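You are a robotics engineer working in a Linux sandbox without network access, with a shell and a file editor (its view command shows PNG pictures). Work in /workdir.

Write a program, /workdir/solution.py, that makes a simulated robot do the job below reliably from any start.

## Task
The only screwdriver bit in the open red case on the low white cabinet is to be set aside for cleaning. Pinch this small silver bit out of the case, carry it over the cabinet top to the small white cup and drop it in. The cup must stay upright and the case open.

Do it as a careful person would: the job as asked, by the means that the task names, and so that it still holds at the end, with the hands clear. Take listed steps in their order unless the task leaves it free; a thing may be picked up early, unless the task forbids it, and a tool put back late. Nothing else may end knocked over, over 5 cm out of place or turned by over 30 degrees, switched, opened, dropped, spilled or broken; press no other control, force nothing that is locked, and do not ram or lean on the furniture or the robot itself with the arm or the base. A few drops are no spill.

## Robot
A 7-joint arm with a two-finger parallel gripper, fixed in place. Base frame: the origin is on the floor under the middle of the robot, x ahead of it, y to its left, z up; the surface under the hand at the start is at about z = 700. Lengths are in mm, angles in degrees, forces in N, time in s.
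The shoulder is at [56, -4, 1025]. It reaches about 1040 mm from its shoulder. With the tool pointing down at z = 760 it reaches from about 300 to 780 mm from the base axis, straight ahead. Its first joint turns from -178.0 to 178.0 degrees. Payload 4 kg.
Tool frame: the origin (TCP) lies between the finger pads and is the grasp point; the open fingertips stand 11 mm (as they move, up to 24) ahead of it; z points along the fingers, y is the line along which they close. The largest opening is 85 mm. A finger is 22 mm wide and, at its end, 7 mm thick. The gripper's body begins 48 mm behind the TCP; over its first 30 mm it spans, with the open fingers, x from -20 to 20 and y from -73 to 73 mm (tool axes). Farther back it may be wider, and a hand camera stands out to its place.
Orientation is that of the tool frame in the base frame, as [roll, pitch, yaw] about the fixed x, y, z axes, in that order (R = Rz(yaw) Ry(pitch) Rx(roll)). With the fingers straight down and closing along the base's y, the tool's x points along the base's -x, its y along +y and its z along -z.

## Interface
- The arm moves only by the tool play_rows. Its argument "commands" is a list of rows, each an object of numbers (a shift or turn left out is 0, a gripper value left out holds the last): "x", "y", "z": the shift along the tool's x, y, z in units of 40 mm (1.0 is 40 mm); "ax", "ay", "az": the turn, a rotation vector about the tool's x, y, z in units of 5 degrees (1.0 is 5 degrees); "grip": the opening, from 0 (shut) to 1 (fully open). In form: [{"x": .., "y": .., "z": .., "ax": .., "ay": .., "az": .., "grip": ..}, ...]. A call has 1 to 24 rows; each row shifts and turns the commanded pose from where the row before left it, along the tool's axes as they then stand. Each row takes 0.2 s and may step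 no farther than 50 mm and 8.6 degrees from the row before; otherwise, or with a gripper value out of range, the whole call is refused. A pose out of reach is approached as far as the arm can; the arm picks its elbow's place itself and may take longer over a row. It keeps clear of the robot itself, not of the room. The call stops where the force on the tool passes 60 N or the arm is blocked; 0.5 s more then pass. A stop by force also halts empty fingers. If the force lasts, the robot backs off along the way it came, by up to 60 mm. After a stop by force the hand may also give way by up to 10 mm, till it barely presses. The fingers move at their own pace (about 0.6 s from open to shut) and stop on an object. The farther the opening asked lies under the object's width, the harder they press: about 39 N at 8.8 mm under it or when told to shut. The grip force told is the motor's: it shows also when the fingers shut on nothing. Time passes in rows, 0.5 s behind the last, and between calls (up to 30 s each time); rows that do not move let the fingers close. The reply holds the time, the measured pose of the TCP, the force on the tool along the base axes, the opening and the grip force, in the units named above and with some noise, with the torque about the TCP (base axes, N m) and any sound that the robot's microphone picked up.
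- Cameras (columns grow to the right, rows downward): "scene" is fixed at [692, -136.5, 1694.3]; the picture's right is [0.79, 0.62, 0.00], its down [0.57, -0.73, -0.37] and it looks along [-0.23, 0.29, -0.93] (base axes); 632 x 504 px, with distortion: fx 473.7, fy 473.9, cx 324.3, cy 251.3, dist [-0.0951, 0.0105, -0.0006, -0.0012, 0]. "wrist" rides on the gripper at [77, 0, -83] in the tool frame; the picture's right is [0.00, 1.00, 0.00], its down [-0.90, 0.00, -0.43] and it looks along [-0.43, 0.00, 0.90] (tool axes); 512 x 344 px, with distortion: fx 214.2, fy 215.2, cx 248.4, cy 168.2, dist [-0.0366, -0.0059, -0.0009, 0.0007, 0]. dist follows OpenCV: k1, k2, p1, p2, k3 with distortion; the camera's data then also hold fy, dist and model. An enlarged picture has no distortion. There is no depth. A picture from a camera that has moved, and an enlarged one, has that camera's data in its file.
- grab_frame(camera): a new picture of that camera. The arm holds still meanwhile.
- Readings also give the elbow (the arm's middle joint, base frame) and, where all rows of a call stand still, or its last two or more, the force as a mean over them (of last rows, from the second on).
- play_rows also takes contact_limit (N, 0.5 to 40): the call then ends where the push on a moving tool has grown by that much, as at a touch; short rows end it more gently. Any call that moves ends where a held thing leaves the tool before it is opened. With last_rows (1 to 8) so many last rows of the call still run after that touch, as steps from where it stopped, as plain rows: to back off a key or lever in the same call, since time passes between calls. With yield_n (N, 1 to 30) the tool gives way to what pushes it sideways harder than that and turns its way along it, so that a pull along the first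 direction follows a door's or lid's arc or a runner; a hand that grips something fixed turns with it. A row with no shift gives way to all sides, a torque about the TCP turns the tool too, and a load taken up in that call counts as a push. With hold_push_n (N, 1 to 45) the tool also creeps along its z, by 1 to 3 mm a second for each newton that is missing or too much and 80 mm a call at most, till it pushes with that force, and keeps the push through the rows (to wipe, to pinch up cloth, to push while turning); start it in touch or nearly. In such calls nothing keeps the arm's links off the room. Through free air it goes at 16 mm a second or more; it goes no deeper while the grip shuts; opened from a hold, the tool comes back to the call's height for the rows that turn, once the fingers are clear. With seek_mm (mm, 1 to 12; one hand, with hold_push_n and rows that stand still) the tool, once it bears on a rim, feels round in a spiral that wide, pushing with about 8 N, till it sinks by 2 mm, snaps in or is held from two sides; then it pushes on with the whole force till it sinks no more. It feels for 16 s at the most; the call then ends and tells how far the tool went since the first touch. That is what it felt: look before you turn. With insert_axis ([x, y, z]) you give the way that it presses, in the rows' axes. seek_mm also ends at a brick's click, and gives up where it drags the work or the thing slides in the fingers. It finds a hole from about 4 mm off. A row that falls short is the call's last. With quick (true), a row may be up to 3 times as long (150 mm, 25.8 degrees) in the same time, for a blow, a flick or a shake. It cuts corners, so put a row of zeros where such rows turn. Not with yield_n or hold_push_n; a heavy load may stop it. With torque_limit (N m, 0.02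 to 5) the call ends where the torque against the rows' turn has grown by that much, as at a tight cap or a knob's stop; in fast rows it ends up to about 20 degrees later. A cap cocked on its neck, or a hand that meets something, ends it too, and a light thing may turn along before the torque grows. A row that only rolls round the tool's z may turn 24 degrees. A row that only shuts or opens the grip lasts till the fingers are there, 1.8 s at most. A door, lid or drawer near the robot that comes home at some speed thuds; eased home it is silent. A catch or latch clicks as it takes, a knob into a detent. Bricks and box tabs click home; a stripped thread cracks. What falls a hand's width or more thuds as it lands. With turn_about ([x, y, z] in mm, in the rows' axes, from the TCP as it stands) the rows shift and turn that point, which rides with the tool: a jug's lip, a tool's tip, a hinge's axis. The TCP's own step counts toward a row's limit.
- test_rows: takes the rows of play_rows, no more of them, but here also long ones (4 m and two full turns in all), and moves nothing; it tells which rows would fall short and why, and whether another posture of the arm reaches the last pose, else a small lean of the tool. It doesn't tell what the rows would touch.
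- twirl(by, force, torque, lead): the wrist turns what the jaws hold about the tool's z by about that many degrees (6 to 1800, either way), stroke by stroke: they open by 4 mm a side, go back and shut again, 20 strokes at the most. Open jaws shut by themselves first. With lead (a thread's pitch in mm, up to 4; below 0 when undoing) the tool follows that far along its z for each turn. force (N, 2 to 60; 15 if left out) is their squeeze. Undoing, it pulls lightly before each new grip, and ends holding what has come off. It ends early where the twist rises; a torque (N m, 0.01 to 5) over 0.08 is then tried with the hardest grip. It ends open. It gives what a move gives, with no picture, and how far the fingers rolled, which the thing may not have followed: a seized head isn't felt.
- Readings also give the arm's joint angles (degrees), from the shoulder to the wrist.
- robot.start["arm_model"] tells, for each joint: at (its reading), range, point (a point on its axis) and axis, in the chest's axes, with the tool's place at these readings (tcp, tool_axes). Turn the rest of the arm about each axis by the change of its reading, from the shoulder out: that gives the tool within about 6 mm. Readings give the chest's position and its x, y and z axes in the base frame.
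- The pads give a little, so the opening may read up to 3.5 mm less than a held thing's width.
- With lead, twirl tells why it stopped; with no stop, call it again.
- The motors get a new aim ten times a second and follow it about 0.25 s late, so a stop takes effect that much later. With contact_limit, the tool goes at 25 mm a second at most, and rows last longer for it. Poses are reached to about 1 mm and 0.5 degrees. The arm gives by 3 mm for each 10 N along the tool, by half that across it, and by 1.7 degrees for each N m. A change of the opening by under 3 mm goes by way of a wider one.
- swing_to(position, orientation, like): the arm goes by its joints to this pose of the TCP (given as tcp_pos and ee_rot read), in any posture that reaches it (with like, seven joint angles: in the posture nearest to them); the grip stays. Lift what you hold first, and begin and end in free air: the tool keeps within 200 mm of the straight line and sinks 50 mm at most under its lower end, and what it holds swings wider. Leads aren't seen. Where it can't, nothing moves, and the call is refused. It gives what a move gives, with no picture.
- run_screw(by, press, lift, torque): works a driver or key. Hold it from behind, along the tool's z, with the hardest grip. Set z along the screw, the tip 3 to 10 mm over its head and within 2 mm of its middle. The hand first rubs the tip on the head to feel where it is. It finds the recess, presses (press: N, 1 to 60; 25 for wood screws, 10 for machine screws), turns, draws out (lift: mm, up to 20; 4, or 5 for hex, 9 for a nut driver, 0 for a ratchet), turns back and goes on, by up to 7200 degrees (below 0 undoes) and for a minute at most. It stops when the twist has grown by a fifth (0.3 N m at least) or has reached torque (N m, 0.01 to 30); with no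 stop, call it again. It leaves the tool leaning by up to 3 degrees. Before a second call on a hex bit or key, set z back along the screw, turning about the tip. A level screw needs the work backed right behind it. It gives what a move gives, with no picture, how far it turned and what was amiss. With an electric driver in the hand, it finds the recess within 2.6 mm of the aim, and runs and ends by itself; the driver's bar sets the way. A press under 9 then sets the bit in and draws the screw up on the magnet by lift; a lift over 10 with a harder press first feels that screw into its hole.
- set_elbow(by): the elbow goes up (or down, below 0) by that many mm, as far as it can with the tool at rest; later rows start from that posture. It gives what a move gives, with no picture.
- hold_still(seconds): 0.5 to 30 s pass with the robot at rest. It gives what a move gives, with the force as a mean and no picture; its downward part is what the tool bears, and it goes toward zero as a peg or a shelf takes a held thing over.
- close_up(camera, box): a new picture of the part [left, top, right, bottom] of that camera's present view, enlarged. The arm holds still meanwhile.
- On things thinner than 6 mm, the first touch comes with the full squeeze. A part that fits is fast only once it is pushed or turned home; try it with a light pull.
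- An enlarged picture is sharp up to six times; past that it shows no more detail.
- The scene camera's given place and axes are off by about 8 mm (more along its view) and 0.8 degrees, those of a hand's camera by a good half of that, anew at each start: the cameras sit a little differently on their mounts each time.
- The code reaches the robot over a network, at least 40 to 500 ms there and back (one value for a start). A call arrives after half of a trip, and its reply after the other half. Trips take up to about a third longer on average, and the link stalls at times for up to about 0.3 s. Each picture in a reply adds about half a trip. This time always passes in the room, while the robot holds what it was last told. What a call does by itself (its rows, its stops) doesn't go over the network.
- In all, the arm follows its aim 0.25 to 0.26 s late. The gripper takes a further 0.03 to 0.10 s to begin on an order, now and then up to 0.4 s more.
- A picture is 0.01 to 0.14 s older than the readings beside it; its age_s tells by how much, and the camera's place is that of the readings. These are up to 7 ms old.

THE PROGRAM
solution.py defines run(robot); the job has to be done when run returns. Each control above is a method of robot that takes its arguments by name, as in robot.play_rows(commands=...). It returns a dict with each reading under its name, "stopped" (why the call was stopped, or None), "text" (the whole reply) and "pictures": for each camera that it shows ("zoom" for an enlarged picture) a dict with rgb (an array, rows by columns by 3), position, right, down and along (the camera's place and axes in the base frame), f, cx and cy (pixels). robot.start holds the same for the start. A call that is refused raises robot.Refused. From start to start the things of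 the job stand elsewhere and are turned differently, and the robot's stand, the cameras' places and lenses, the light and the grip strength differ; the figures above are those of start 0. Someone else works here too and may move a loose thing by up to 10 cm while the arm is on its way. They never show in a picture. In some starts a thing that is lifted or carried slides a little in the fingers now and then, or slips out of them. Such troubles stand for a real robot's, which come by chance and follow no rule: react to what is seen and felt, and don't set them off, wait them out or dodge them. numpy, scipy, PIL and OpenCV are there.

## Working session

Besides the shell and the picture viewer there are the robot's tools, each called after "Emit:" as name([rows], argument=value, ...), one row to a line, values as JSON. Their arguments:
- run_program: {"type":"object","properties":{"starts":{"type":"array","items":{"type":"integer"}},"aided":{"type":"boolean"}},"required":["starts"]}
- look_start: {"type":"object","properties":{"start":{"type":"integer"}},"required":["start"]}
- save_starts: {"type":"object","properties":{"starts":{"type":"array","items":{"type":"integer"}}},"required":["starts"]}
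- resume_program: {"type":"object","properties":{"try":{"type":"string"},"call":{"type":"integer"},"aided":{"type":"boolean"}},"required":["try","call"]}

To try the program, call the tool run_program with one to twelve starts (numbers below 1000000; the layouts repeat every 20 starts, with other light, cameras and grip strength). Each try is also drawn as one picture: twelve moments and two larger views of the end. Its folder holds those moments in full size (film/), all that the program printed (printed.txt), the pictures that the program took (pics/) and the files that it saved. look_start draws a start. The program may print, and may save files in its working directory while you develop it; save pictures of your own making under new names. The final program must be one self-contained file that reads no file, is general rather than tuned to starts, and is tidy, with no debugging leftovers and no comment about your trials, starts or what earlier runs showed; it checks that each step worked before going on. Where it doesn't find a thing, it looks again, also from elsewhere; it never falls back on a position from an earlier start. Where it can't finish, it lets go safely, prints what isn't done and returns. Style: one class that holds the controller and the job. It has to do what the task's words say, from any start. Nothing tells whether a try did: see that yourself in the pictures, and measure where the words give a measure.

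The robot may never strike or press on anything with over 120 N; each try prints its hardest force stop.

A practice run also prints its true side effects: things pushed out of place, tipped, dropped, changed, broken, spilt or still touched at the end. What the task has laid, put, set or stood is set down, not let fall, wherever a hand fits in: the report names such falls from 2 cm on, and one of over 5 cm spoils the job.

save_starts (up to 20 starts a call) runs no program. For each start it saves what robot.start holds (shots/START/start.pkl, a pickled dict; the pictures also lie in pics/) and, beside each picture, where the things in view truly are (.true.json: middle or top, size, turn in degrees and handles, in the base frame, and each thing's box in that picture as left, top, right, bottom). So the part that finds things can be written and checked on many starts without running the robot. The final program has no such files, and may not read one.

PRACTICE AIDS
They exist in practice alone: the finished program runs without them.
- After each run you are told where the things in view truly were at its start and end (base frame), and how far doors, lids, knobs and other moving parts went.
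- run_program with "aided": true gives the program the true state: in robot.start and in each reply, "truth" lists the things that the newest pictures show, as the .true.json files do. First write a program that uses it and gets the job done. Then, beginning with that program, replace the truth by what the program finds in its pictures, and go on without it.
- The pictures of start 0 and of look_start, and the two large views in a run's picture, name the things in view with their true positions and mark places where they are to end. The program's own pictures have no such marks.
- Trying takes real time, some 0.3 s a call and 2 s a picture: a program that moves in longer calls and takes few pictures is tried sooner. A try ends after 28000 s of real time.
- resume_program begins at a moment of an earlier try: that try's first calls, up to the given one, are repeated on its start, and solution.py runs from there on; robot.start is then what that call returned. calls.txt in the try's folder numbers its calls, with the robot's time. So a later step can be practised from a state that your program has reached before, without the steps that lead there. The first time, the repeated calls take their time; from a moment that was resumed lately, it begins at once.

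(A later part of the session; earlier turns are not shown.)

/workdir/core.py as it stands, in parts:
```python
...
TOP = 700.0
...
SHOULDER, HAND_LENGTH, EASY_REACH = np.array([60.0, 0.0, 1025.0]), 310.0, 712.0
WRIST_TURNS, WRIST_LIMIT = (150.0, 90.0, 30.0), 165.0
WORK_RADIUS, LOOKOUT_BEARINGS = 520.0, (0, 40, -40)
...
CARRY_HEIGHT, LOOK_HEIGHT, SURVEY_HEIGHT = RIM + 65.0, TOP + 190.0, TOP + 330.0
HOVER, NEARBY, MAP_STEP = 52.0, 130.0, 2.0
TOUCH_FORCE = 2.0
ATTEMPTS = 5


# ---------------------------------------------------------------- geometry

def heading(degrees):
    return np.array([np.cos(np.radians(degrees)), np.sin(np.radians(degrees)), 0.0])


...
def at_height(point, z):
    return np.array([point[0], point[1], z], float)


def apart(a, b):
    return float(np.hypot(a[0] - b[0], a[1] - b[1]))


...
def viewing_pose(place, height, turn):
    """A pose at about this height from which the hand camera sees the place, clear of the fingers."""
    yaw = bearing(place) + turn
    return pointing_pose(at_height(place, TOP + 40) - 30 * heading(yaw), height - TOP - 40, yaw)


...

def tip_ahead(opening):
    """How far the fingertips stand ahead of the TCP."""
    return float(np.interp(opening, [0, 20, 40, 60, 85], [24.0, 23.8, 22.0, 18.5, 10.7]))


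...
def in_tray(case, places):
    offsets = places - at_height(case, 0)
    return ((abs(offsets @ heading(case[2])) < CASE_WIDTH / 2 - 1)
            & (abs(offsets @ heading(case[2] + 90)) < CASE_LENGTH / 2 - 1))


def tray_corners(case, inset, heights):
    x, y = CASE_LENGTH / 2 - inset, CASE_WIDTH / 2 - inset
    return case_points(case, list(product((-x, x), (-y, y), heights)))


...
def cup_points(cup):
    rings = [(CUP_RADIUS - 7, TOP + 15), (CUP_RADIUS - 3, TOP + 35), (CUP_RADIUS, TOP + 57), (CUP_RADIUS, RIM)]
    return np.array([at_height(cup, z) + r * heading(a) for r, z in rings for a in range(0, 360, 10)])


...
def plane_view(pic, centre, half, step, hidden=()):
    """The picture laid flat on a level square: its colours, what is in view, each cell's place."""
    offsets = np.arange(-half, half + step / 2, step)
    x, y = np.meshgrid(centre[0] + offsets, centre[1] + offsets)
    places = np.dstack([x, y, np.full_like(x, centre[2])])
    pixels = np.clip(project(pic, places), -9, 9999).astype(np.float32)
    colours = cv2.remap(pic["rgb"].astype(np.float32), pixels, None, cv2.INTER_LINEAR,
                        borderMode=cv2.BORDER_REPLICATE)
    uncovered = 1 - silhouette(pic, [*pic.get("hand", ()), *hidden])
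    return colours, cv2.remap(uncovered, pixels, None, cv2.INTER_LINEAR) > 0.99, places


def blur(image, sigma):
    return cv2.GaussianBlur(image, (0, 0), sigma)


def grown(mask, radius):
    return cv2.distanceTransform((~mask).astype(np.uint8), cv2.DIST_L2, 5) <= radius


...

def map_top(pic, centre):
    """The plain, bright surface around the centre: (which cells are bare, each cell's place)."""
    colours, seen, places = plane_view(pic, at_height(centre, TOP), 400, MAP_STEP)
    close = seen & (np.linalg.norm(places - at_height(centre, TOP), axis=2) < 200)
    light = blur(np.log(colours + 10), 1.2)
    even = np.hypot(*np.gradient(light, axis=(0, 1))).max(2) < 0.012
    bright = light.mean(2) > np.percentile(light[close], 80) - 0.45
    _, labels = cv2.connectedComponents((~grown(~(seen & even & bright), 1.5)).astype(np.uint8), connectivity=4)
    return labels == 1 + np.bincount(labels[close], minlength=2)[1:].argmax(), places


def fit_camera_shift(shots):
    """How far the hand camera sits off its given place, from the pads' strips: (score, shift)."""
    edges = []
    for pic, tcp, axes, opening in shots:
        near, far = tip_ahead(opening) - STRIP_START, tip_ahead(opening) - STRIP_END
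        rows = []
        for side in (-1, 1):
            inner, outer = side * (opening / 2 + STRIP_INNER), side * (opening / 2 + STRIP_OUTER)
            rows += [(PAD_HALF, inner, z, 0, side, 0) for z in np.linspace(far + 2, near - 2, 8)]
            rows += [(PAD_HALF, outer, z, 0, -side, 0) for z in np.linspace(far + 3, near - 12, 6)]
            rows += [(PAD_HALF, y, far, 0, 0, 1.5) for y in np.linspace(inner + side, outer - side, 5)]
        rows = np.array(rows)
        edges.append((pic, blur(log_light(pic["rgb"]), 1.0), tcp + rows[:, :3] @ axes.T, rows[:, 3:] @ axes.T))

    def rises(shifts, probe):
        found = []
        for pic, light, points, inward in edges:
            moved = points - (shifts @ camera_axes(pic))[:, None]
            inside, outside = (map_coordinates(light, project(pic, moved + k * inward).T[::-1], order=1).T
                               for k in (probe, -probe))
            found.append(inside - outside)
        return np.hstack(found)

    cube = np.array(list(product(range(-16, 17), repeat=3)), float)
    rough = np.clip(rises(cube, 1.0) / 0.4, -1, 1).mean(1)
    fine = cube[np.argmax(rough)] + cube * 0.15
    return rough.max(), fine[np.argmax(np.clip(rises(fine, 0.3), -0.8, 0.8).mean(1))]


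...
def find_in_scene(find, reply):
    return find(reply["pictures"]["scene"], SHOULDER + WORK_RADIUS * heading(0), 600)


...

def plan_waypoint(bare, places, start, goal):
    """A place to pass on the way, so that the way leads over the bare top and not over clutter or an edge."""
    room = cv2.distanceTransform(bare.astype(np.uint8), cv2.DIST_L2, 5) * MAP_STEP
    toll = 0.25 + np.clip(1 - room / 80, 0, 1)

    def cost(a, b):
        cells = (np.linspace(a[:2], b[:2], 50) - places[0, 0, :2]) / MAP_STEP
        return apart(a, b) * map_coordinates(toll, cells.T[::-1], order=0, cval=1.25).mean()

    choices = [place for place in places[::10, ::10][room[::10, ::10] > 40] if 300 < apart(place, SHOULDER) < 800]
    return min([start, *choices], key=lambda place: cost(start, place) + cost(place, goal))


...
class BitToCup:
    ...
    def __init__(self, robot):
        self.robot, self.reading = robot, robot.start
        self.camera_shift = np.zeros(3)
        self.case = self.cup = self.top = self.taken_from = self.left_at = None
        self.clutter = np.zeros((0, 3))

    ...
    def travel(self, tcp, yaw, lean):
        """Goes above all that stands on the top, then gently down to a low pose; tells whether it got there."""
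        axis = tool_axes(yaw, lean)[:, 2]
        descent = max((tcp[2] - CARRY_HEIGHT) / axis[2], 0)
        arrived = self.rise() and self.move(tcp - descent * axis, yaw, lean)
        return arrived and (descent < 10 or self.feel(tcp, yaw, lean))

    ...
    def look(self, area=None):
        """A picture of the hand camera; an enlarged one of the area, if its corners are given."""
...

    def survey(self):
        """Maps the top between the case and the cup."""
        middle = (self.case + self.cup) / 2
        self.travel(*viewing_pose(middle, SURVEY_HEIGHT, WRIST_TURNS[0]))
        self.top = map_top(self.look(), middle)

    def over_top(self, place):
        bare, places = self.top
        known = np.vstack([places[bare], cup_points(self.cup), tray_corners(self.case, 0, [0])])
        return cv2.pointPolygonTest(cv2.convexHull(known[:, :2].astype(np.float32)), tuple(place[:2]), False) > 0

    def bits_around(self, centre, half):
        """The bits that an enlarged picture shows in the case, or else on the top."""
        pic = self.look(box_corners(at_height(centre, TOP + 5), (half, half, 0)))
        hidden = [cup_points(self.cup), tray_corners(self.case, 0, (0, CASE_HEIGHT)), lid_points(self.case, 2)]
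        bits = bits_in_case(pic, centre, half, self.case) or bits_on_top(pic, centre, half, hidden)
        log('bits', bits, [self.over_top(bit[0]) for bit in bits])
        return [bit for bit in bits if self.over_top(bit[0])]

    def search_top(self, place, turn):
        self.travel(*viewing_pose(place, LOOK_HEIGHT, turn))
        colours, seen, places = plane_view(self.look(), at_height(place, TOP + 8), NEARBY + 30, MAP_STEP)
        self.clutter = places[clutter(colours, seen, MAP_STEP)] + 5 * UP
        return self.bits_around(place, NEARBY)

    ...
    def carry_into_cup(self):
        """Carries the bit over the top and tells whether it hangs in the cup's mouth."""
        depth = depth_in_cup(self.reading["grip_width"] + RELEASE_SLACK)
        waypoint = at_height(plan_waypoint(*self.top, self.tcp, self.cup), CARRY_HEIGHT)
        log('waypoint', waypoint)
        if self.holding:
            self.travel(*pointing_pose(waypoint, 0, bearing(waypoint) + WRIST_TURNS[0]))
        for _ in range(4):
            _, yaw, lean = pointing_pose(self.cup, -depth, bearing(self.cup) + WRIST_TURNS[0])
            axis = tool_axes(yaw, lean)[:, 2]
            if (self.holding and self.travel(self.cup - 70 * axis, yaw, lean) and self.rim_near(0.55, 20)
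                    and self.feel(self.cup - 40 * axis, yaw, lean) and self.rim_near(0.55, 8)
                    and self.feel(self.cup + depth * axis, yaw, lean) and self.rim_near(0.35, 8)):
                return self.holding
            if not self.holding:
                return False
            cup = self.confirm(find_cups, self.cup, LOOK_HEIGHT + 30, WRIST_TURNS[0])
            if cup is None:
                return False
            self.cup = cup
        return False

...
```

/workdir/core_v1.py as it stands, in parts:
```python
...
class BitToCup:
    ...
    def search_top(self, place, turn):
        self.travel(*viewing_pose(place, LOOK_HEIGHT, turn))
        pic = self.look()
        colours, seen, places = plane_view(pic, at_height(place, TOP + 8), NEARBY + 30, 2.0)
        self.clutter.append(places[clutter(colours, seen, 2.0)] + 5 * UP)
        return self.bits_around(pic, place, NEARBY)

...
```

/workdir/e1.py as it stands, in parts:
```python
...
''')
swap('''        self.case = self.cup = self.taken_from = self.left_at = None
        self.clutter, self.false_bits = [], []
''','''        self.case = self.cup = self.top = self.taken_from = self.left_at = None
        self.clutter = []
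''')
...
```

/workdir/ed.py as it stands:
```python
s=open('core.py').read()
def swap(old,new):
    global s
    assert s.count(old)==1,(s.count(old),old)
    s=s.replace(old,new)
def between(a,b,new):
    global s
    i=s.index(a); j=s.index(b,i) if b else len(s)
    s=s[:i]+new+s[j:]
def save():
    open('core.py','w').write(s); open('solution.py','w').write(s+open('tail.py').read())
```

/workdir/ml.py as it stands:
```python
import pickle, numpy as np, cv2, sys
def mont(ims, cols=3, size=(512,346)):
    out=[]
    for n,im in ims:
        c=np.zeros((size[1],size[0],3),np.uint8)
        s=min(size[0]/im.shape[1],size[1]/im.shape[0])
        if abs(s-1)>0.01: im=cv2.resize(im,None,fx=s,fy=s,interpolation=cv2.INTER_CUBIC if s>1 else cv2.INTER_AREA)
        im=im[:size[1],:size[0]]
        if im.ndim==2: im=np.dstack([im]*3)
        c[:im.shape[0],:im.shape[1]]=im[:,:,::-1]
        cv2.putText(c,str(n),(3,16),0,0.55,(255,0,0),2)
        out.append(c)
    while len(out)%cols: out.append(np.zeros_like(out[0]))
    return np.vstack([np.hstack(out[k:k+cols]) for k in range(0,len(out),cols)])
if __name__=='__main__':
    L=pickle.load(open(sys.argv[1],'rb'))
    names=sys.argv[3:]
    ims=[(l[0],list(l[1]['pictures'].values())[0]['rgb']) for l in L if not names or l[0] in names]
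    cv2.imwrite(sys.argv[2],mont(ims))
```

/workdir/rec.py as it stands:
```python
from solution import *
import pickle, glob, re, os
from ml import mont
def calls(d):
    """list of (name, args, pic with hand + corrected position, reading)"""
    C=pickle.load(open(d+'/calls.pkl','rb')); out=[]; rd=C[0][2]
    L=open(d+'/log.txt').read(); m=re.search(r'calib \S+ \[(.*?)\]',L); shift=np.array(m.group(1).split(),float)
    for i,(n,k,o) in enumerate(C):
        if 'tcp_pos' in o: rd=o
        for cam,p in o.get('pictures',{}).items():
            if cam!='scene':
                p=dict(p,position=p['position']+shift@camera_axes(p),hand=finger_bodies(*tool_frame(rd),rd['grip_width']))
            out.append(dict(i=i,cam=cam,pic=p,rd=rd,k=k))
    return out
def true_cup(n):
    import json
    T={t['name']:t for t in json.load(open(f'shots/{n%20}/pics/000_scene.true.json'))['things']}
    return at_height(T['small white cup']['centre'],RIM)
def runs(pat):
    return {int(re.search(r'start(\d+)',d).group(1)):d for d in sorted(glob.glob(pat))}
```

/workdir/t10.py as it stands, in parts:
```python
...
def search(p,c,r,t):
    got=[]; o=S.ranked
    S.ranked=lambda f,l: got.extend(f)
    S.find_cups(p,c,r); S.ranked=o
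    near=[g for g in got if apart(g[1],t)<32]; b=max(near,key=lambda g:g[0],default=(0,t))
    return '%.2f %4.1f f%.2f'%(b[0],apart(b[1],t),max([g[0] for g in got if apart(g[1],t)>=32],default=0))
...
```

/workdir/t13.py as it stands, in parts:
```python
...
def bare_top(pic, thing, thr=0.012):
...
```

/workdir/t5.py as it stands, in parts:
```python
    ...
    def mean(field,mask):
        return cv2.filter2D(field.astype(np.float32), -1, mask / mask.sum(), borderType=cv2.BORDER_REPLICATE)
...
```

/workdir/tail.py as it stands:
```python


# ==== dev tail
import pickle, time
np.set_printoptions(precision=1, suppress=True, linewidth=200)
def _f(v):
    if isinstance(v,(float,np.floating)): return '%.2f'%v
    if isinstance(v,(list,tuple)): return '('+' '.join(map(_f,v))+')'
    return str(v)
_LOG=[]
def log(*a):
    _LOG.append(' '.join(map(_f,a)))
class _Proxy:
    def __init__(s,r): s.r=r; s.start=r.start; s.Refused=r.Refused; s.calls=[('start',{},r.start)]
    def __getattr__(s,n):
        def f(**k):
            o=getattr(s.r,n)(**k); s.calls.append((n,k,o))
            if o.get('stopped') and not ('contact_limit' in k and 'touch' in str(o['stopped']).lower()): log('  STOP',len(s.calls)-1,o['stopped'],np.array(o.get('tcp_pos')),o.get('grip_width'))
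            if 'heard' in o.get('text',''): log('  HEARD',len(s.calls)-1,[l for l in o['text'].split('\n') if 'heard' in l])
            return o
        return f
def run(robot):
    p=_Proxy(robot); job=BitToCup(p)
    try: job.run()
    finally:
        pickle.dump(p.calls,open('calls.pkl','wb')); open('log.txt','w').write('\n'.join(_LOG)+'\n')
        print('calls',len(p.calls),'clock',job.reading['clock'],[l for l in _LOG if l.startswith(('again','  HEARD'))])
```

Emit:
run_program(starts=[144,148,150,152,154,156,157,158,159,160,161,165], aided=true)

```text
start 144: the program ran to its end; ended at 120 s after 51 calls; force stops 0; side effects: none; picture: runs/011_start144/film.png
truly, at the start (base frame, mm): driver bit middle [739.0, -37.0, 707.0], turned -124.0 degrees; small white cup middle [517.0, 472.0, 739.0], turned 109.0 degrees; coiled cable middle [606.0, 6.0, 708.0]; power brick middle [382.0, 117.0, 715.0], turned -135.0 degrees; drive cable middle [507.0, -117.0, 608.0]
truly, at the end (base frame, mm): driver bit middle [517.0, 473.0, 711.0], turned -163.0 degrees; small white cup middle [517.0, 472.0, 739.0], turned 109.0 degrees
truly, parts that move: bit case lid turns from 0 (shut) to 120 (open) degrees: 120 at the start, 120 to 120 on the way, 120 at the end
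SLIP at [738.  114.1 843.2]
Done: the bit lies in the cup.
calls 52 clock 120.1 ['again carry [738.  114.1 843.2]', 'TRUTH driver bit [747.  55. 703.] -81.00 90', 'TRUTH driver bit [517. 473. 711.] -163.00 90']

start 148: the program ran to its end; ended at 92 s after 51 calls; force stops 0; side effects: none; picture: runs/011_start148/film.png
truly, at the start (base frame, mm): driver bit middle [739.0, -37.0, 707.0], turned -124.0 degrees; small white cup middle [533.0, 272.0, 739.0], turned 79.0 degrees; coiled cable middle [606.0, 6.0, 708.0]; drive cable middle [507.0, -117.0, 608.0]; bit case lid middle [807.0, -46.0, 752.0], turned to 120.0 degrees (shut 0.0, open 120.0); bit case middle [768.0, -7.0, 710.0], turned -135.0 degrees; power brick middle [382.0, 117.0, 715.0], turned -135.0 degrees
truly, at the end (base frame, mm): driver bit middle [533.0, 272.0, 711.0], turned -90.0 degrees; small white cup middle [533.0, 272.0, 739.0], turned 79.0 degrees; power brick middle [382.0, 117.0, 715.0], turned -135.0 degrees; coiled cable middle [606.0, 6.0, 708.0]; bit case middle [768.0, -6.0, 710.0], turned -135.0 degrees; bit case lid middle [808.0, -46.0, 752.0], turned to 120.0 degrees (shut 0.0, open 120.0)
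truly, parts that move: bit case lid turns from 0 (shut) to 120 (open) degrees: 120 at the start, 120 to 120 on the way, 120 at the end
SLIP at [762.3 129.7 842.3]
Done: the bit lies in the cup.
calls 52 clock 92.4 ['again carry [762.3 129.7 842.3]', 'TRUTH driver bit [761.  80. 703.] -123.00 0', 'TRUTH driver bit [533. 272. 711.] -90.00 0']

start 150: the program ran to its end; ended at 84 s after 51 calls; force stops 0; side effects: none; picture: runs/011_start150/film.png
truly, at the start (base frame, mm): driver bit middle [739.0, -37.0, 707.0], turned -124.0 degrees; small white cup middle [525.0, 231.0, 739.0], turned 97.0 degrees; power brick middle [382.0, 117.0, 715.0], turned -135.0 degrees
truly, at the end (base frame, mm): driver bit middle [533.0, 223.0, 711.0], turned -171.0 degrees; small white cup middle [525.0, 231.0, 739.0], turned 97.0 degrees; power brick middle [382.0, 117.0, 715.0], turned -135.0 degrees; coiled cable middle [606.0, 6.0, 708.0]; bit case middle [768.0, -7.0, 710.0], turned -135.0 degrees; bit case lid middle [807.0, -47.0, 752.0], turned to 120.0 degrees (shut 0.0, open 120.0)
truly, parts that move: bit case lid turns from 0 (shut) to 120 (open) degrees: 120 at the start, 120 to 120 on the way, 120 at the end
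SLIP at [754.7  81.2 841.6]
Done: the bit lies in the cup.
calls 52 clock 84.3 ['again carry [754.7  81.2 841.6]', 'TRUTH driver bit [728.  48. 703.] 25.00 180', 'TRUTH driver bit [533. 223. 711.] -171.00 90']

start 152: the program ran to its end; ended at 113 s after 71 calls; force stops 0; side effects: none; picture: runs/011_start152/film.png
truly, at the start (base frame, mm): driver bit middle [774.0, -1.0, 707.0], turned -124.0 degrees; small white cup middle [511.0, 326.0, 739.0], turned -1.0 degrees; power brick middle [417.0, 152.0, 715.0], turned -135.0 degrees
truly, at the end (base frame, mm): driver bit middle [511.0, 326.0, 711.0], turned 94.0 degrees; small white cup middle [511.0, 326.0, 739.0], turned -1.0 degrees; power brick middle [417.0, 152.0, 715.0], turned -135.0 degrees; coiled cable middle [642.0, 41.0, 708.0]; bit case middle [804.0, 30.0, 710.0], turned -135.0 degrees
truly, parts that move: bit case lid turns from 0 (shut) to 120 (open) degrees: 120 at the start, 120 to 120 on the way, 120 at the end
SLIP at [534.9 318.2 847.8]
Done: the bit lies in the cup.
calls 72 clock 113.1 ['TRUTH driver bit [576. 308. 703.] -97.00 0', 'again carry [534.9 318.2 847.8]', 'TRUTH driver bit [511. 326. 711.] 94.00 0']

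start 154: the program ran to its end; ended at 144 s after 71 calls; force stops 0; side effects: none; picture: runs/011_start154/film.png
truly, at the start (base frame, mm): driver bit middle [774.0, -1.0, 707.0], turned -124.0 degrees; small white cup middle [600.0, 318.0, 739.0], turned 69.0 degrees; power brick middle [417.0, 152.0, 715.0], turned -135.0 degrees; coiled cable middle [642.0, 41.0, 708.0]
truly, at the end (base frame, mm): driver bit middle [597.0, 332.0, 711.0], turned -123.0 degrees; small white cup middle [600.0, 318.0, 739.0], turned 69.0 degrees; coiled cable middle [642.0, 41.0, 708.0]; power brick middle [417.0, 152.0, 715.0], turned -135.0 degrees; bit case middle [804.0, 29.0, 710.0], turned -135.0 degrees; bit case lid middle [844.0, -10.0, 752.0], turned to 120.0 degrees (shut 0.0, open 120.0)
truly, parts that move: bit case lid turns from 0 (shut) to 120 (open) degrees: 120 at the start, 120 to 120 on the way, 120 at the end
SLIP at [598.8 318.5 849.2]
Done: the bit lies in the cup.
calls 72 clock 143.7 ['TRUTH driver bit [660. 281. 703.] -20.00 90', 'again carry [598.8 318.5 849.2]', 'TRUTH driver bit [597. 332. 711.] -123.00 90']

start 156: the program ran to its end; ended at 55 s after 34 calls; force stops 0; side effects: none; picture: runs/011_start156/film.png
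truly, at the start (base frame, mm): driver bit middle [739.0, -37.0, 707.0], turned -124.0 degrees; small white cup middle [698.0, 434.0, 739.0], turned 92.0 degrees; coiled cable middle [606.0, 6.0, 708.0]; power brick middle [382.0, 117.0, 715.0], turned -135.0 degrees; bit case middle [768.0, -7.0, 710.0], turned -135.0 degrees; bit case lid middle [807.0, -46.0, 752.0], turned to 120.0 degrees (shut 0.0, open 120.0); drive cable middle [507.0, -117.0, 608.0]; thin lead middle [443.0, -56.0, 582.0]
truly, at the end (base frame, mm): driver bit middle [693.0, 432.0, 711.0], turned -86.0 degrees; small white cup middle [698.0, 434.0, 739.0], turned 92.0 degrees
truly, parts that move: bit case lid turns from 0 (shut) to 120 (open) degrees: 120 at the start, 120 to 120 on the way, 120 at the end
SLIP at [692.2 430.9 799.3]
Done: the bit lies in the cup.
calls 35 clock 55.1 ['TRUTH driver bit [693. 432. 711.] -86.00 180']

start 157: the program ran to its end; ended at 53 s after 31 calls; force stops 0; side effects: none; picture: runs/011_start157/film.png
truly, at the start (base frame, mm): driver bit middle [774.0, -72.0, 707.0], turned -124.0 degrees; small white cup middle [597.0, 424.0, 739.0], turned -143.0 degrees; power brick middle [418.0, 81.0, 715.0], turned -135.0 degrees
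truly, at the end (base frame, mm): driver bit middle [598.0, 428.0, 711.0], turned -82.0 degrees; small white cup middle [597.0, 424.0, 739.0], turned -143.0 degrees
truly, parts that move: bit case lid turns from 0 (shut) to 120 (open) degrees: 120 at the start, 120 to 120 on the way, 120 at the end
SLIP at [594.  427.4 838.7]
Done: the bit lies in the cup.
calls 32 clock 53.0 ['TRUTH driver bit [598. 428. 711.] -82.00 0']

start 158: the program ran to its end; ended at 78 s after 52 calls; force stops 0; side effects: none; picture: runs/011_start158/film.png
truly, at the start (base frame, mm): driver bit middle [774.0, -1.0, 707.0], turned -124.0 degrees; small white cup middle [623.0, 414.0, 739.0], turned -118.0 degrees; power brick middle [417.0, 152.0, 715.0], turned -135.0 degrees
truly, at the end (base frame, mm): driver bit middle [630.0, 414.0, 711.0], turned -88.0 degrees; small white cup middle [623.0, 414.0, 739.0], turned -118.0 degrees; power brick middle [417.0, 152.0, 715.0], turned -135.0 degrees; coiled cable middle [642.0, 41.0, 708.0]
truly, parts that move: bit case lid turns from 0 (shut) to 120 (open) degrees: 120 at the start, 120 to 120 on the way, 120 at the end
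SLIP at [705.2 329.6 846.7]
Done: the bit lies in the cup.
calls 53 clock 78.4 ['again carry [705.2 329.6 846.7]', 'TRUTH driver bit [751. 304. 703.] -102.00 180', 'TRUTH driver bit [630. 414. 711.] -88.00 0']

start 159: the program ran to its end; ended at 83 s after 51 calls; force stops 0; side effects: none; picture: runs/011_start159/film.png
truly, at the start (base frame, mm): driver bit middle [739.0, -37.0, 707.0], turned -124.0 degrees; small white cup middle [406.0, 228.0, 739.0], turned -27.0 degrees; power brick middle [382.0, 117.0, 715.0], turned -135.0 degrees
truly, at the end (base frame, mm): driver bit middle [409.0, 217.0, 711.0], turned 159.0 degrees; small white cup middle [406.0, 228.0, 739.0], turned -27.0 degrees; power brick middle [382.0, 117.0, 715.0], turned -135.0 degrees; coiled cable middle [606.0, 6.0, 708.0]; thin lead middle [443.0, -56.0, 582.0]; bit case middle [769.0, -5.0, 710.0], turned -135.0 degrees
truly, parts that move: bit case lid turns from 0 (shut) to 120 (open) degrees: 120 at the start, 120 to 120 on the way, 120 at the end
SLIP at [763.1 157.  843.6]
Done: the bit lies in the cup.
calls 52 clock 82.5 ['again carry [763.1 157.  843.6]', 'TRUTH driver bit [760. 107. 703.] -56.00 90', 'TRUTH driver bit [409. 217. 711.] 159.00 90']

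start 160: the program ran to its end; ended at 67 s after 32 calls; force stops 0; side effects: none; picture: runs/011_start160/film.png
truly, at the start (base frame, mm): driver bit middle [809.0, -37.0, 707.0], turned -124.0 degrees; small white cup middle [410.0, 266.0, 739.0], turned 106.0 degrees
truly, at the end (base frame, mm): driver bit middle [414.0, 268.0, 711.0], turned -86.0 degrees; small white cup middle [410.0, 266.0, 739.0], turned 106.0 degrees; power brick middle [453.0, 117.0, 715.0], turned -135.0 degrees; coiled cable middle [677.0, 6.0, 708.0]
truly, parts that move: bit case lid turns from 0 (shut) to 120 (open) degrees: 120 at the start, 120 to 120 on the way, 120 at the end
SLIP at [410.3 266.6 818.1]
Done: the bit lies in the cup.
calls 33 clock 66.9 ['TRUTH driver bit [414. 268. 711.] -86.00 0']

start 161: the program ran to its end; ended at 73 s after 34 calls; force stops 0; side effects: none; picture: runs/011_start161/film.png
truly, at the start (base frame, mm): driver bit middle [809.0, -37.0, 707.0], turned -124.0 degrees; small white cup middle [642.0, 204.0, 739.0], turned 109.0 degrees
truly, at the end (base frame, mm): driver bit middle [644.0, 205.0, 711.0], turned -74.0 degrees; small white cup middle [642.0, 204.0, 739.0], turned 109.0 degrees; coiled cable middle [677.0, 6.0, 708.0]; power brick middle [453.0, 117.0, 715.0], turned -135.0 degrees; bit case middle [839.0, -6.0, 710.0], turned -135.0 degrees; bit case lid middle [879.0, -46.0, 752.0], turned to 120.0 degrees (shut 0.0, open 120.0)
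truly, parts that move: bit case lid turns from 0 (shut) to 120 (open) degrees: 120 at the start, 120 to 120 on the way, 120 at the end
SLIP at [642.1 204.4 789.2]
Done: the bit lies in the cup.
calls 35 clock 72.9 ['TRUTH driver bit [644. 205. 711.] -74.00 0']

start 165: the program ran to its end; ended at 79 s after 51 calls; force stops 0; side effects: none; picture: runs/011_start165/film.png
truly, at the start (base frame, mm): driver bit middle [774.0, -72.0, 707.0], turned -124.0 degrees; small white cup middle [460.0, 164.0, 739.0], turned 48.0 degrees; power brick middle [417.0, 81.0, 715.0], turned -135.0 degrees
truly, at the end (base frame, mm): driver bit middle [469.0, 163.0, 711.0], turned 96.0 degrees; small white cup middle [460.0, 164.0, 739.0], turned 48.0 degrees; power brick middle [417.0, 81.0, 715.0], turned -135.0 degrees; coiled cable middle [642.0, -29.0, 708.0]; bit case middle [803.0, -41.0, 710.0], turned -135.0 degrees; thin lead middle [479.0, -91.0, 582.0]; drive cable middle [542.0, -152.0, 608.0]; bit case lid middle [843.0, -81.0, 752.0], turned to 120.0 degrees (shut 0.0, open 120.0)
truly, parts that move: bit case lid turns from 0 (shut) to 120 (open) degrees: 120 at the start, 120 to 120 on the way, 120 at the end
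SLIP at [809.7 171.1 840.2]
Done: the bit lies in the cup.
calls 52 clock 79.0 ['again carry [809.7 171.1 840.2]', 'TRUTH driver bit [801. 143. 703.] 62.00 0', 'TRUTH driver bit [469. 163. 711.] 96.00 180']
```

```bash
cd /workdir && cat > t15.py <<'E'
from rec import *
import sys
ims=[]
for n,d in runs(sys.argv[1]).items():
    L=open(d+'/log.txt').read()
    C=[c for c in calls(d) if c['cam']=='wrist' and c['i']>0 and c['rd']['tcp_pos'][2]>1000]
    c=C[0]
    case=np.array(re.search(r'confirm find_cases \[(.*?)\]',L).group(1).split(),float)
    cup=np.array(re.search(r'confirm find_cups \[.*?\] \(\[(.*?)\]',L).group(1).split(),float)
    case2=np.array(re.search(r'confirm find_cases \[.*?\] \(\[(.*?)\]',L).group(1).split(),float)
    bit=np.array(re.search(r'bits in case \(\(\[(.*?)\]',L).group(1).split(),float)
    mid=(case+cup)/2
    bare,places=map_top(c['pic'],mid)
    import time; t=time.time(); w=plan_waypoint(bare,places,bit,cup); t=time.time()-t
    col,seen,_=plane_view(c['pic'],at_height(mid,TOP),400,MAP_STEP)
    im=col.copy(); im[bare]*=(0.6,0.9,0.6); im=im.astype(np.uint8)
    px=lambda p:((np.array(p)[...,:2]-places[0,0,:2])/MAP_STEP).astype(np.int32)
    corners=np.array([(616,631),(1040,215),(620,-208),(181,227)])+case2[:2]-(768,-7)
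    cv2.polylines(im,[px(corners)],True,(0,100,255),1)
    cv2.polylines(im,[px([bit,w,cup])],False,(255,0,255),2)
    known=np.vstack([places[bare],cup_points(cup),tray_corners(case2,0,[0])])
    cv2.polylines(im,[cv2.convexHull(px(known))],True,(255,255,0),1)
    ims.append((f'{n} {t:.2f}',im))
cv2.imwrite('v/a.png',mont(ims,4,(401,401)))
E
python3 t15.py 'runs/011_*'
```

```text
(no output)
```

View /workdir/v/a.png

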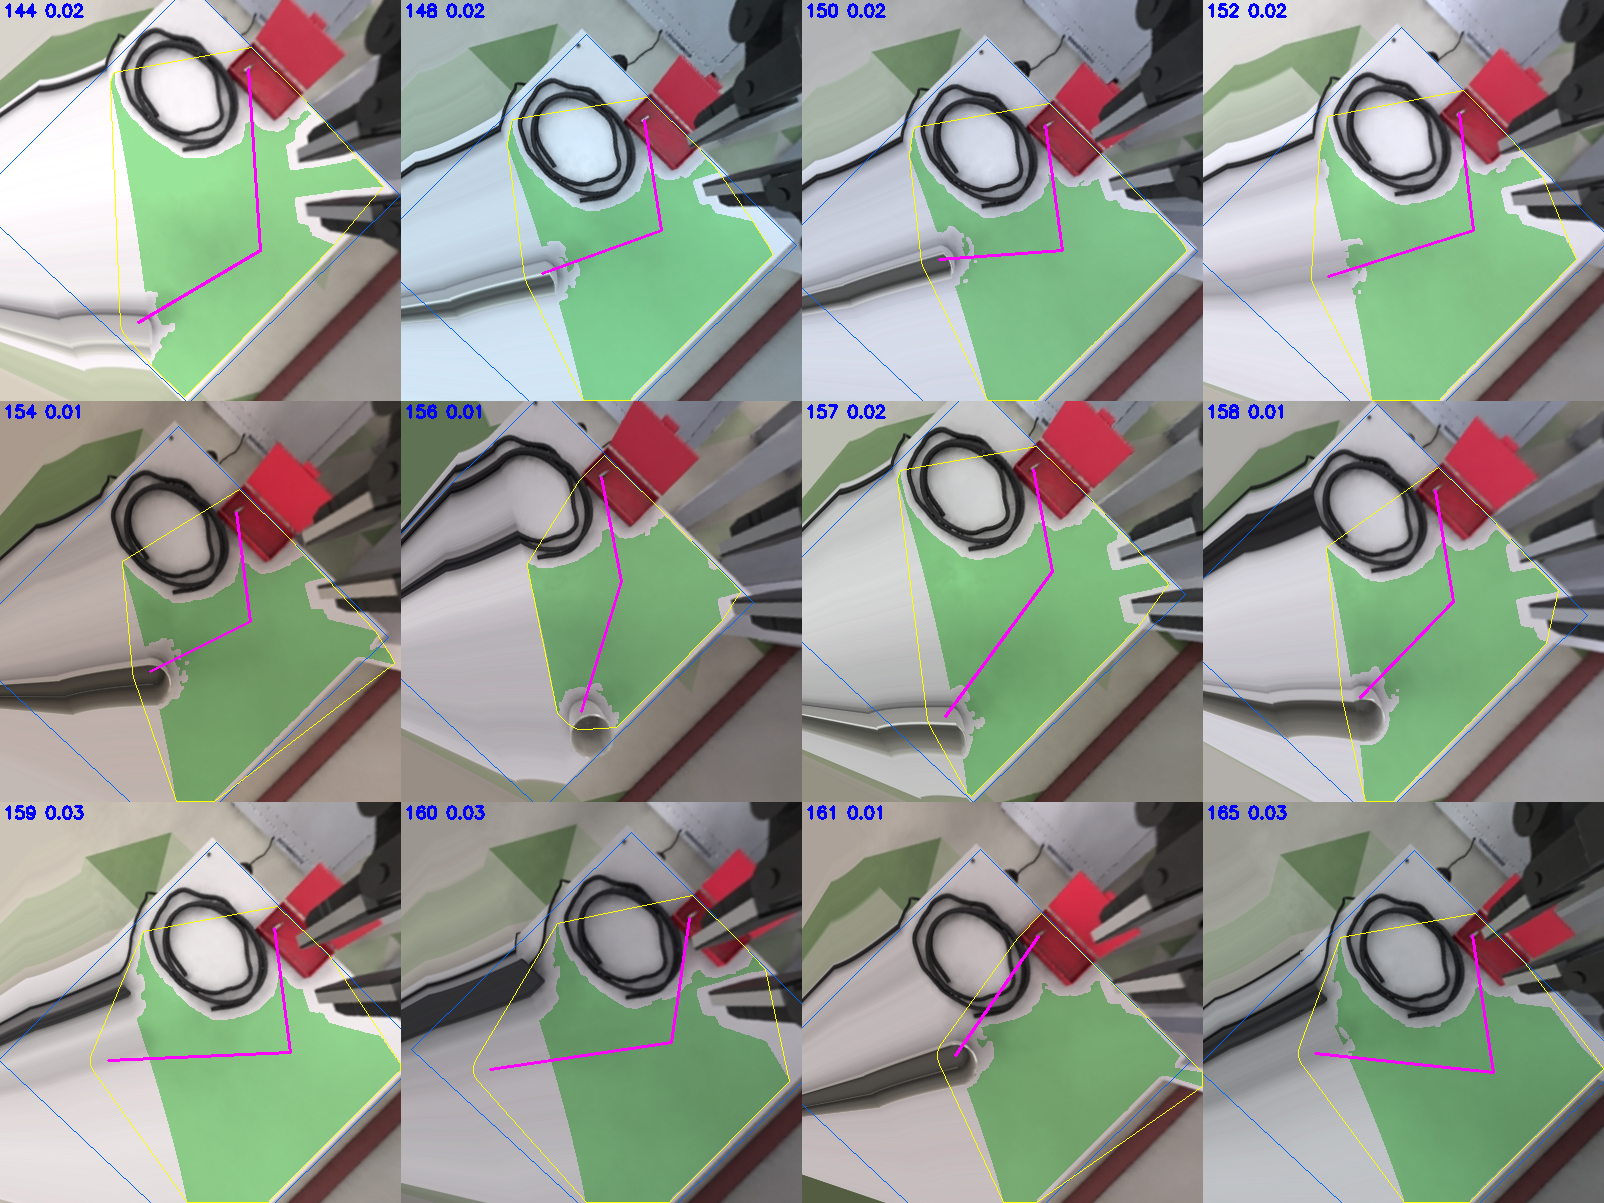

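```bash
cd /workdir && cat > e2.py <<'E'
from ed import *
between('def map_top(','def fit_camera_shift','''def bare_top(pic, seed):
    """The cells of the map that show the plain, bright surface which overlaps the seed most."""
    colours, seen, _ = plane_view(pic, MAP_CENTRE, MAP_HALF, MAP_STEP)
    if not (seed & seen).any():
        return seed & seen
    light = blur(np.log(colours + 10), 1.2)
    even = np.hypot(*np.gradient(light, axis=(0, 1))).max(2) < 0.012
    bright = light.mean(2) > np.percentile(light[seed & seen], 80) - 0.45
    _, labels = cv2.connectedComponents((~grown(~(seen & even & bright), 1.5)).astype(np.uint8), connectivity=4)
    overlaps = np.bincount(labels[seed], minlength=2)
    return (labels == 1 + overlaps[1:].argmax()) & overlaps[1:].any()


''')
swap('''HOVER, NEARBY, MAP_STEP = 52.0, 130.0, 2.0
''','''HOVER, NEARBY = 52.0, 130.0
''')
swap('''ATTEMPTS = 5
''','''ATTEMPTS = 5

# The level square ahead of the robot in which things are sought and the top is mapped.
MAP_CENTRE, MAP_HALF, MAP_STEP = np.array([SHOULDER[0] + WORK_RADIUS, 0.0, TOP]), 600.0, 2.0
''')
swap('SHOULDER + WORK_RADIUS * heading(0), 600)','MAP_CENTRE, MAP_HALF)')
swap('''    offsets = np.arange(-half, half + step / 2, step)
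    x, y = np.meshgrid(centre[0] + offsets, centre[1] + offsets)
    places = np.dstack([x, y, np.full_like(x, centre[2])])
''','''    places = level_grid(centre, half, step)
''')
swap('''def tip_ahead(opening):''','''def level_grid(centre, half, step):
    offsets = np.arange(-half, half + step / 2, step)
    x, y = np.meshgrid(centre[0] + offsets, centre[1] + offsets)
    return np.dstack([x, y, np.full_like(x, centre[2])])


def tip_ahead(opening):''')
swap('''        self.case = self.cup = self.top = self.taken_from = self.left_at = None
''','''        self.case = self.cup = self.taken_from = self.left_at = None
        self.map = level_grid(MAP_CENTRE, MAP_HALF, MAP_STEP)
        self.bare = np.zeros(self.map.shape[:2], bool)
''')
between('    def survey(','    def bits_around(','''    def survey(self):
        """Maps the bare top between the case and the cup."""
        middle = at_height((self.case + self.cup) / 2, TOP)
        self.travel(*viewing_pose(middle, SURVEY_HEIGHT, WRIST_TURNS[0]))
        self.bare |= bare_top(self.look(), np.linalg.norm(self.map - middle, axis=2) < 200)

    def over_top(self, place):
        known = np.vstack([self.map[self.bare], cup_points(self.cup), tray_corners(self.case, 0, [0])])
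        outline = cv2.convexHull(known[:, :2].astype(np.float32))
        return cv2.pointPolygonTest(outline, tuple(place[:2]), False) > 0

''')
swap('''        colours, seen, places = plane_view(self.look(), at_height(place, TOP + 8), NEARBY + 30, MAP_STEP)
''','''        pic = self.look()
        self.bare |= bare_top(pic, self.bare)
        colours, seen, places = plane_view(pic, at_height(place, TOP + 8), NEARBY + 30, MAP_STEP)
''')
swap('''        waypoint = at_height(plan_waypoint(*self.top, self.tcp, self.cup), CARRY_HEIGHT)
''','''        safe = self.bare | grown(in_tray(self.case, self.map), 15 / MAP_STEP)
        waypoint = at_height(plan_waypoint(safe, self.map, self.tcp, self.cup), CARRY_HEIGHT)
''')
swap('''def plan_waypoint(bare, places, start, goal):
    """A place to pass on the way, so that the way leads over the bare top and not over clutter or an edge."""
    room = cv2.distanceTransform(bare.astype''','''def plan_waypoint(safe, places, start, goal):
    """A place to pass, so that the way leads over the safe cells of the map and not over clutter or an edge."""
    room = cv2.distanceTransform(safe.astype''')
save()
E
python3 e2.py && cat > t15.py <<'E'
from rec import *
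import sys
ims=[]
places=level_grid(MAP_CENTRE,MAP_HALF,MAP_STEP)
for n,d in runs(sys.argv[1]).items():
    L=open(d+'/log.txt').read()
    A=[c for c in calls(d) if c['cam']!='scene' and c['i']>0]
    C=[c for c in A if c['cam']=='wrist' and c['rd']['tcp_pos'][2]>1000]
    c=C[0]
    case=np.array(re.search(r'confirm find_cases \[(.*?)\]',L).group(1).split(),float)
    cup=np.array(re.search(r'confirm find_cups \[.*?\] \(\[(.*?)\]',L).group(1).split(),float)
    case2=np.array(re.search(r'confirm find_cases \[.*?\] \(\[(.*?)\]',L).group(1).split(),float)
    bit=np.array(re.search(r'bits in case \(\(\[(.*?)\]',L).group(1).split(),float)
    mid=at_height((case+cup)/2,TOP)
    import time; t=time.time(); 
    bare=bare_top(c['pic'],np.linalg.norm(places-mid,axis=2)<200)
    w=plan_waypoint(bare|grown(in_tray(case2,places),7.5),places,bit,cup); t=time.time()-t
    col,seen,_=plane_view(c['pic'],MAP_CENTRE,MAP_HALF,MAP_STEP)
    im=col.copy(); im[bare]*=(0.6,0.9,0.6)
    b2=bare.copy()
    for a in A:
        if a['cam']=='wrist' and a['i']>c['i'] and a['rd']['tcp_pos'][2]>875: b2|=bare_top(a['pic'],b2)
    im[b2&~bare]=(100,100,255); im=im.astype(np.uint8)
    px=lambda p:((np.array(p)[...,:2]-places[0,0,:2])/MAP_STEP).astype(np.int32)
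    corners=np.array([(616,631),(1040,215),(620,-208),(181,227)])+case2[:2]-(768,-7)
    cv2.polylines(im,[px(corners)],True,(0,100,255),1)
    cv2.polylines(im,[px([bit,w,cup])],False,(255,0,255),2)
    known=np.vstack([places[b2],cup_points(cup),tray_corners(case2,0,[0])])
    cv2.polylines(im,[cv2.convexHull(px(known))],True,(255,255,0),1)
    ims.append((f'{n} {t:.2f}',im[150:,100:]))
cv2.imwrite('v/a.png',mont(ims,4,(401,361)))
E
python3 t15.py 'runs/011_*'
```

```text
(no output)
```

View /workdir/v/a.png

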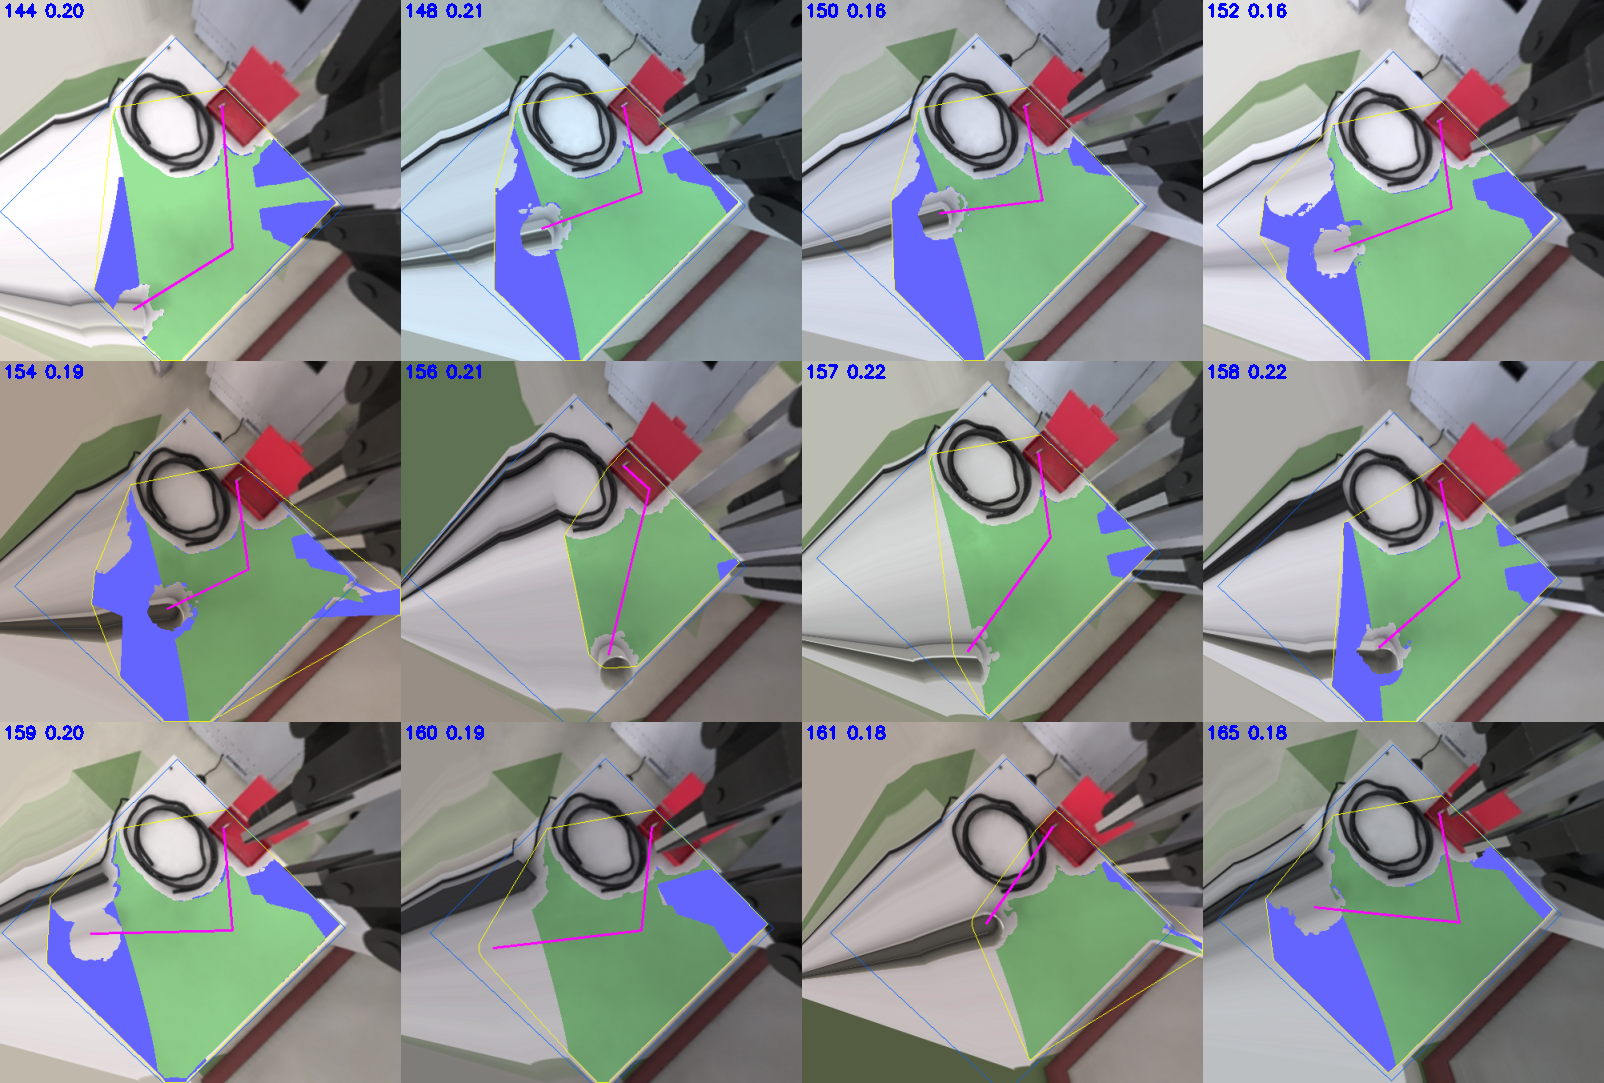

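```bash
cd /workdir && cat > e3.py <<'E'
from ed import *
swap('''        safe = self.bare | grown(in_tray(self.case, self.map), 15 / MAP_STEP)
        waypoint = at_height(plan_waypoint(safe, self.map, self.tcp, self.cup), CARRY_HEIGHT)
''','''        waypoint = at_height(plan_waypoint(self.bare, self.map, self.tcp, self.cup), CARRY_HEIGHT)
''')
swap('''def plan_waypoint(safe, places, start, goal):
    """A place to pass, so that the way leads over the safe cells of the map and not over clutter or an edge."""
    room = cv2.distanceTransform(safe.astype''','''def plan_waypoint(bare, places, start, goal):
    """A place to pass, so that the way leads over the bare top and not over clutter or an edge."""
    room = cv2.distanceTransform(bare.astype''')
swap('''    toll = 0.25 + np.clip(1 - room / 80, 0, 1)
''','''    toll = np.clip(1 - room / 70, 0.1, 1)
''')
swap('cval=1.25','cval=1')
swap('< apart(place, SHOULDER) < 800]','< apart(place, SHOULDER) < 820]')
swap('''    colours, seen, _ = plane_view(pic, MAP_CENTRE, MAP_HALF, MAP_STEP)
''','''    colours, seen, places = plane_view(pic, MAP_CENTRE, MAP_HALF, MAP_STEP)
    seen &= np.linalg.norm(places - at_height(pic["position"], TOP), axis=2) < 380
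''')
save()
E
python3 e3.py && sed -i 's/bare|grown(in_tray(case2,places),7.5)/bare/' t15.py && python3 t15.py 'runs/011_*'
```

```text
(no output)
```

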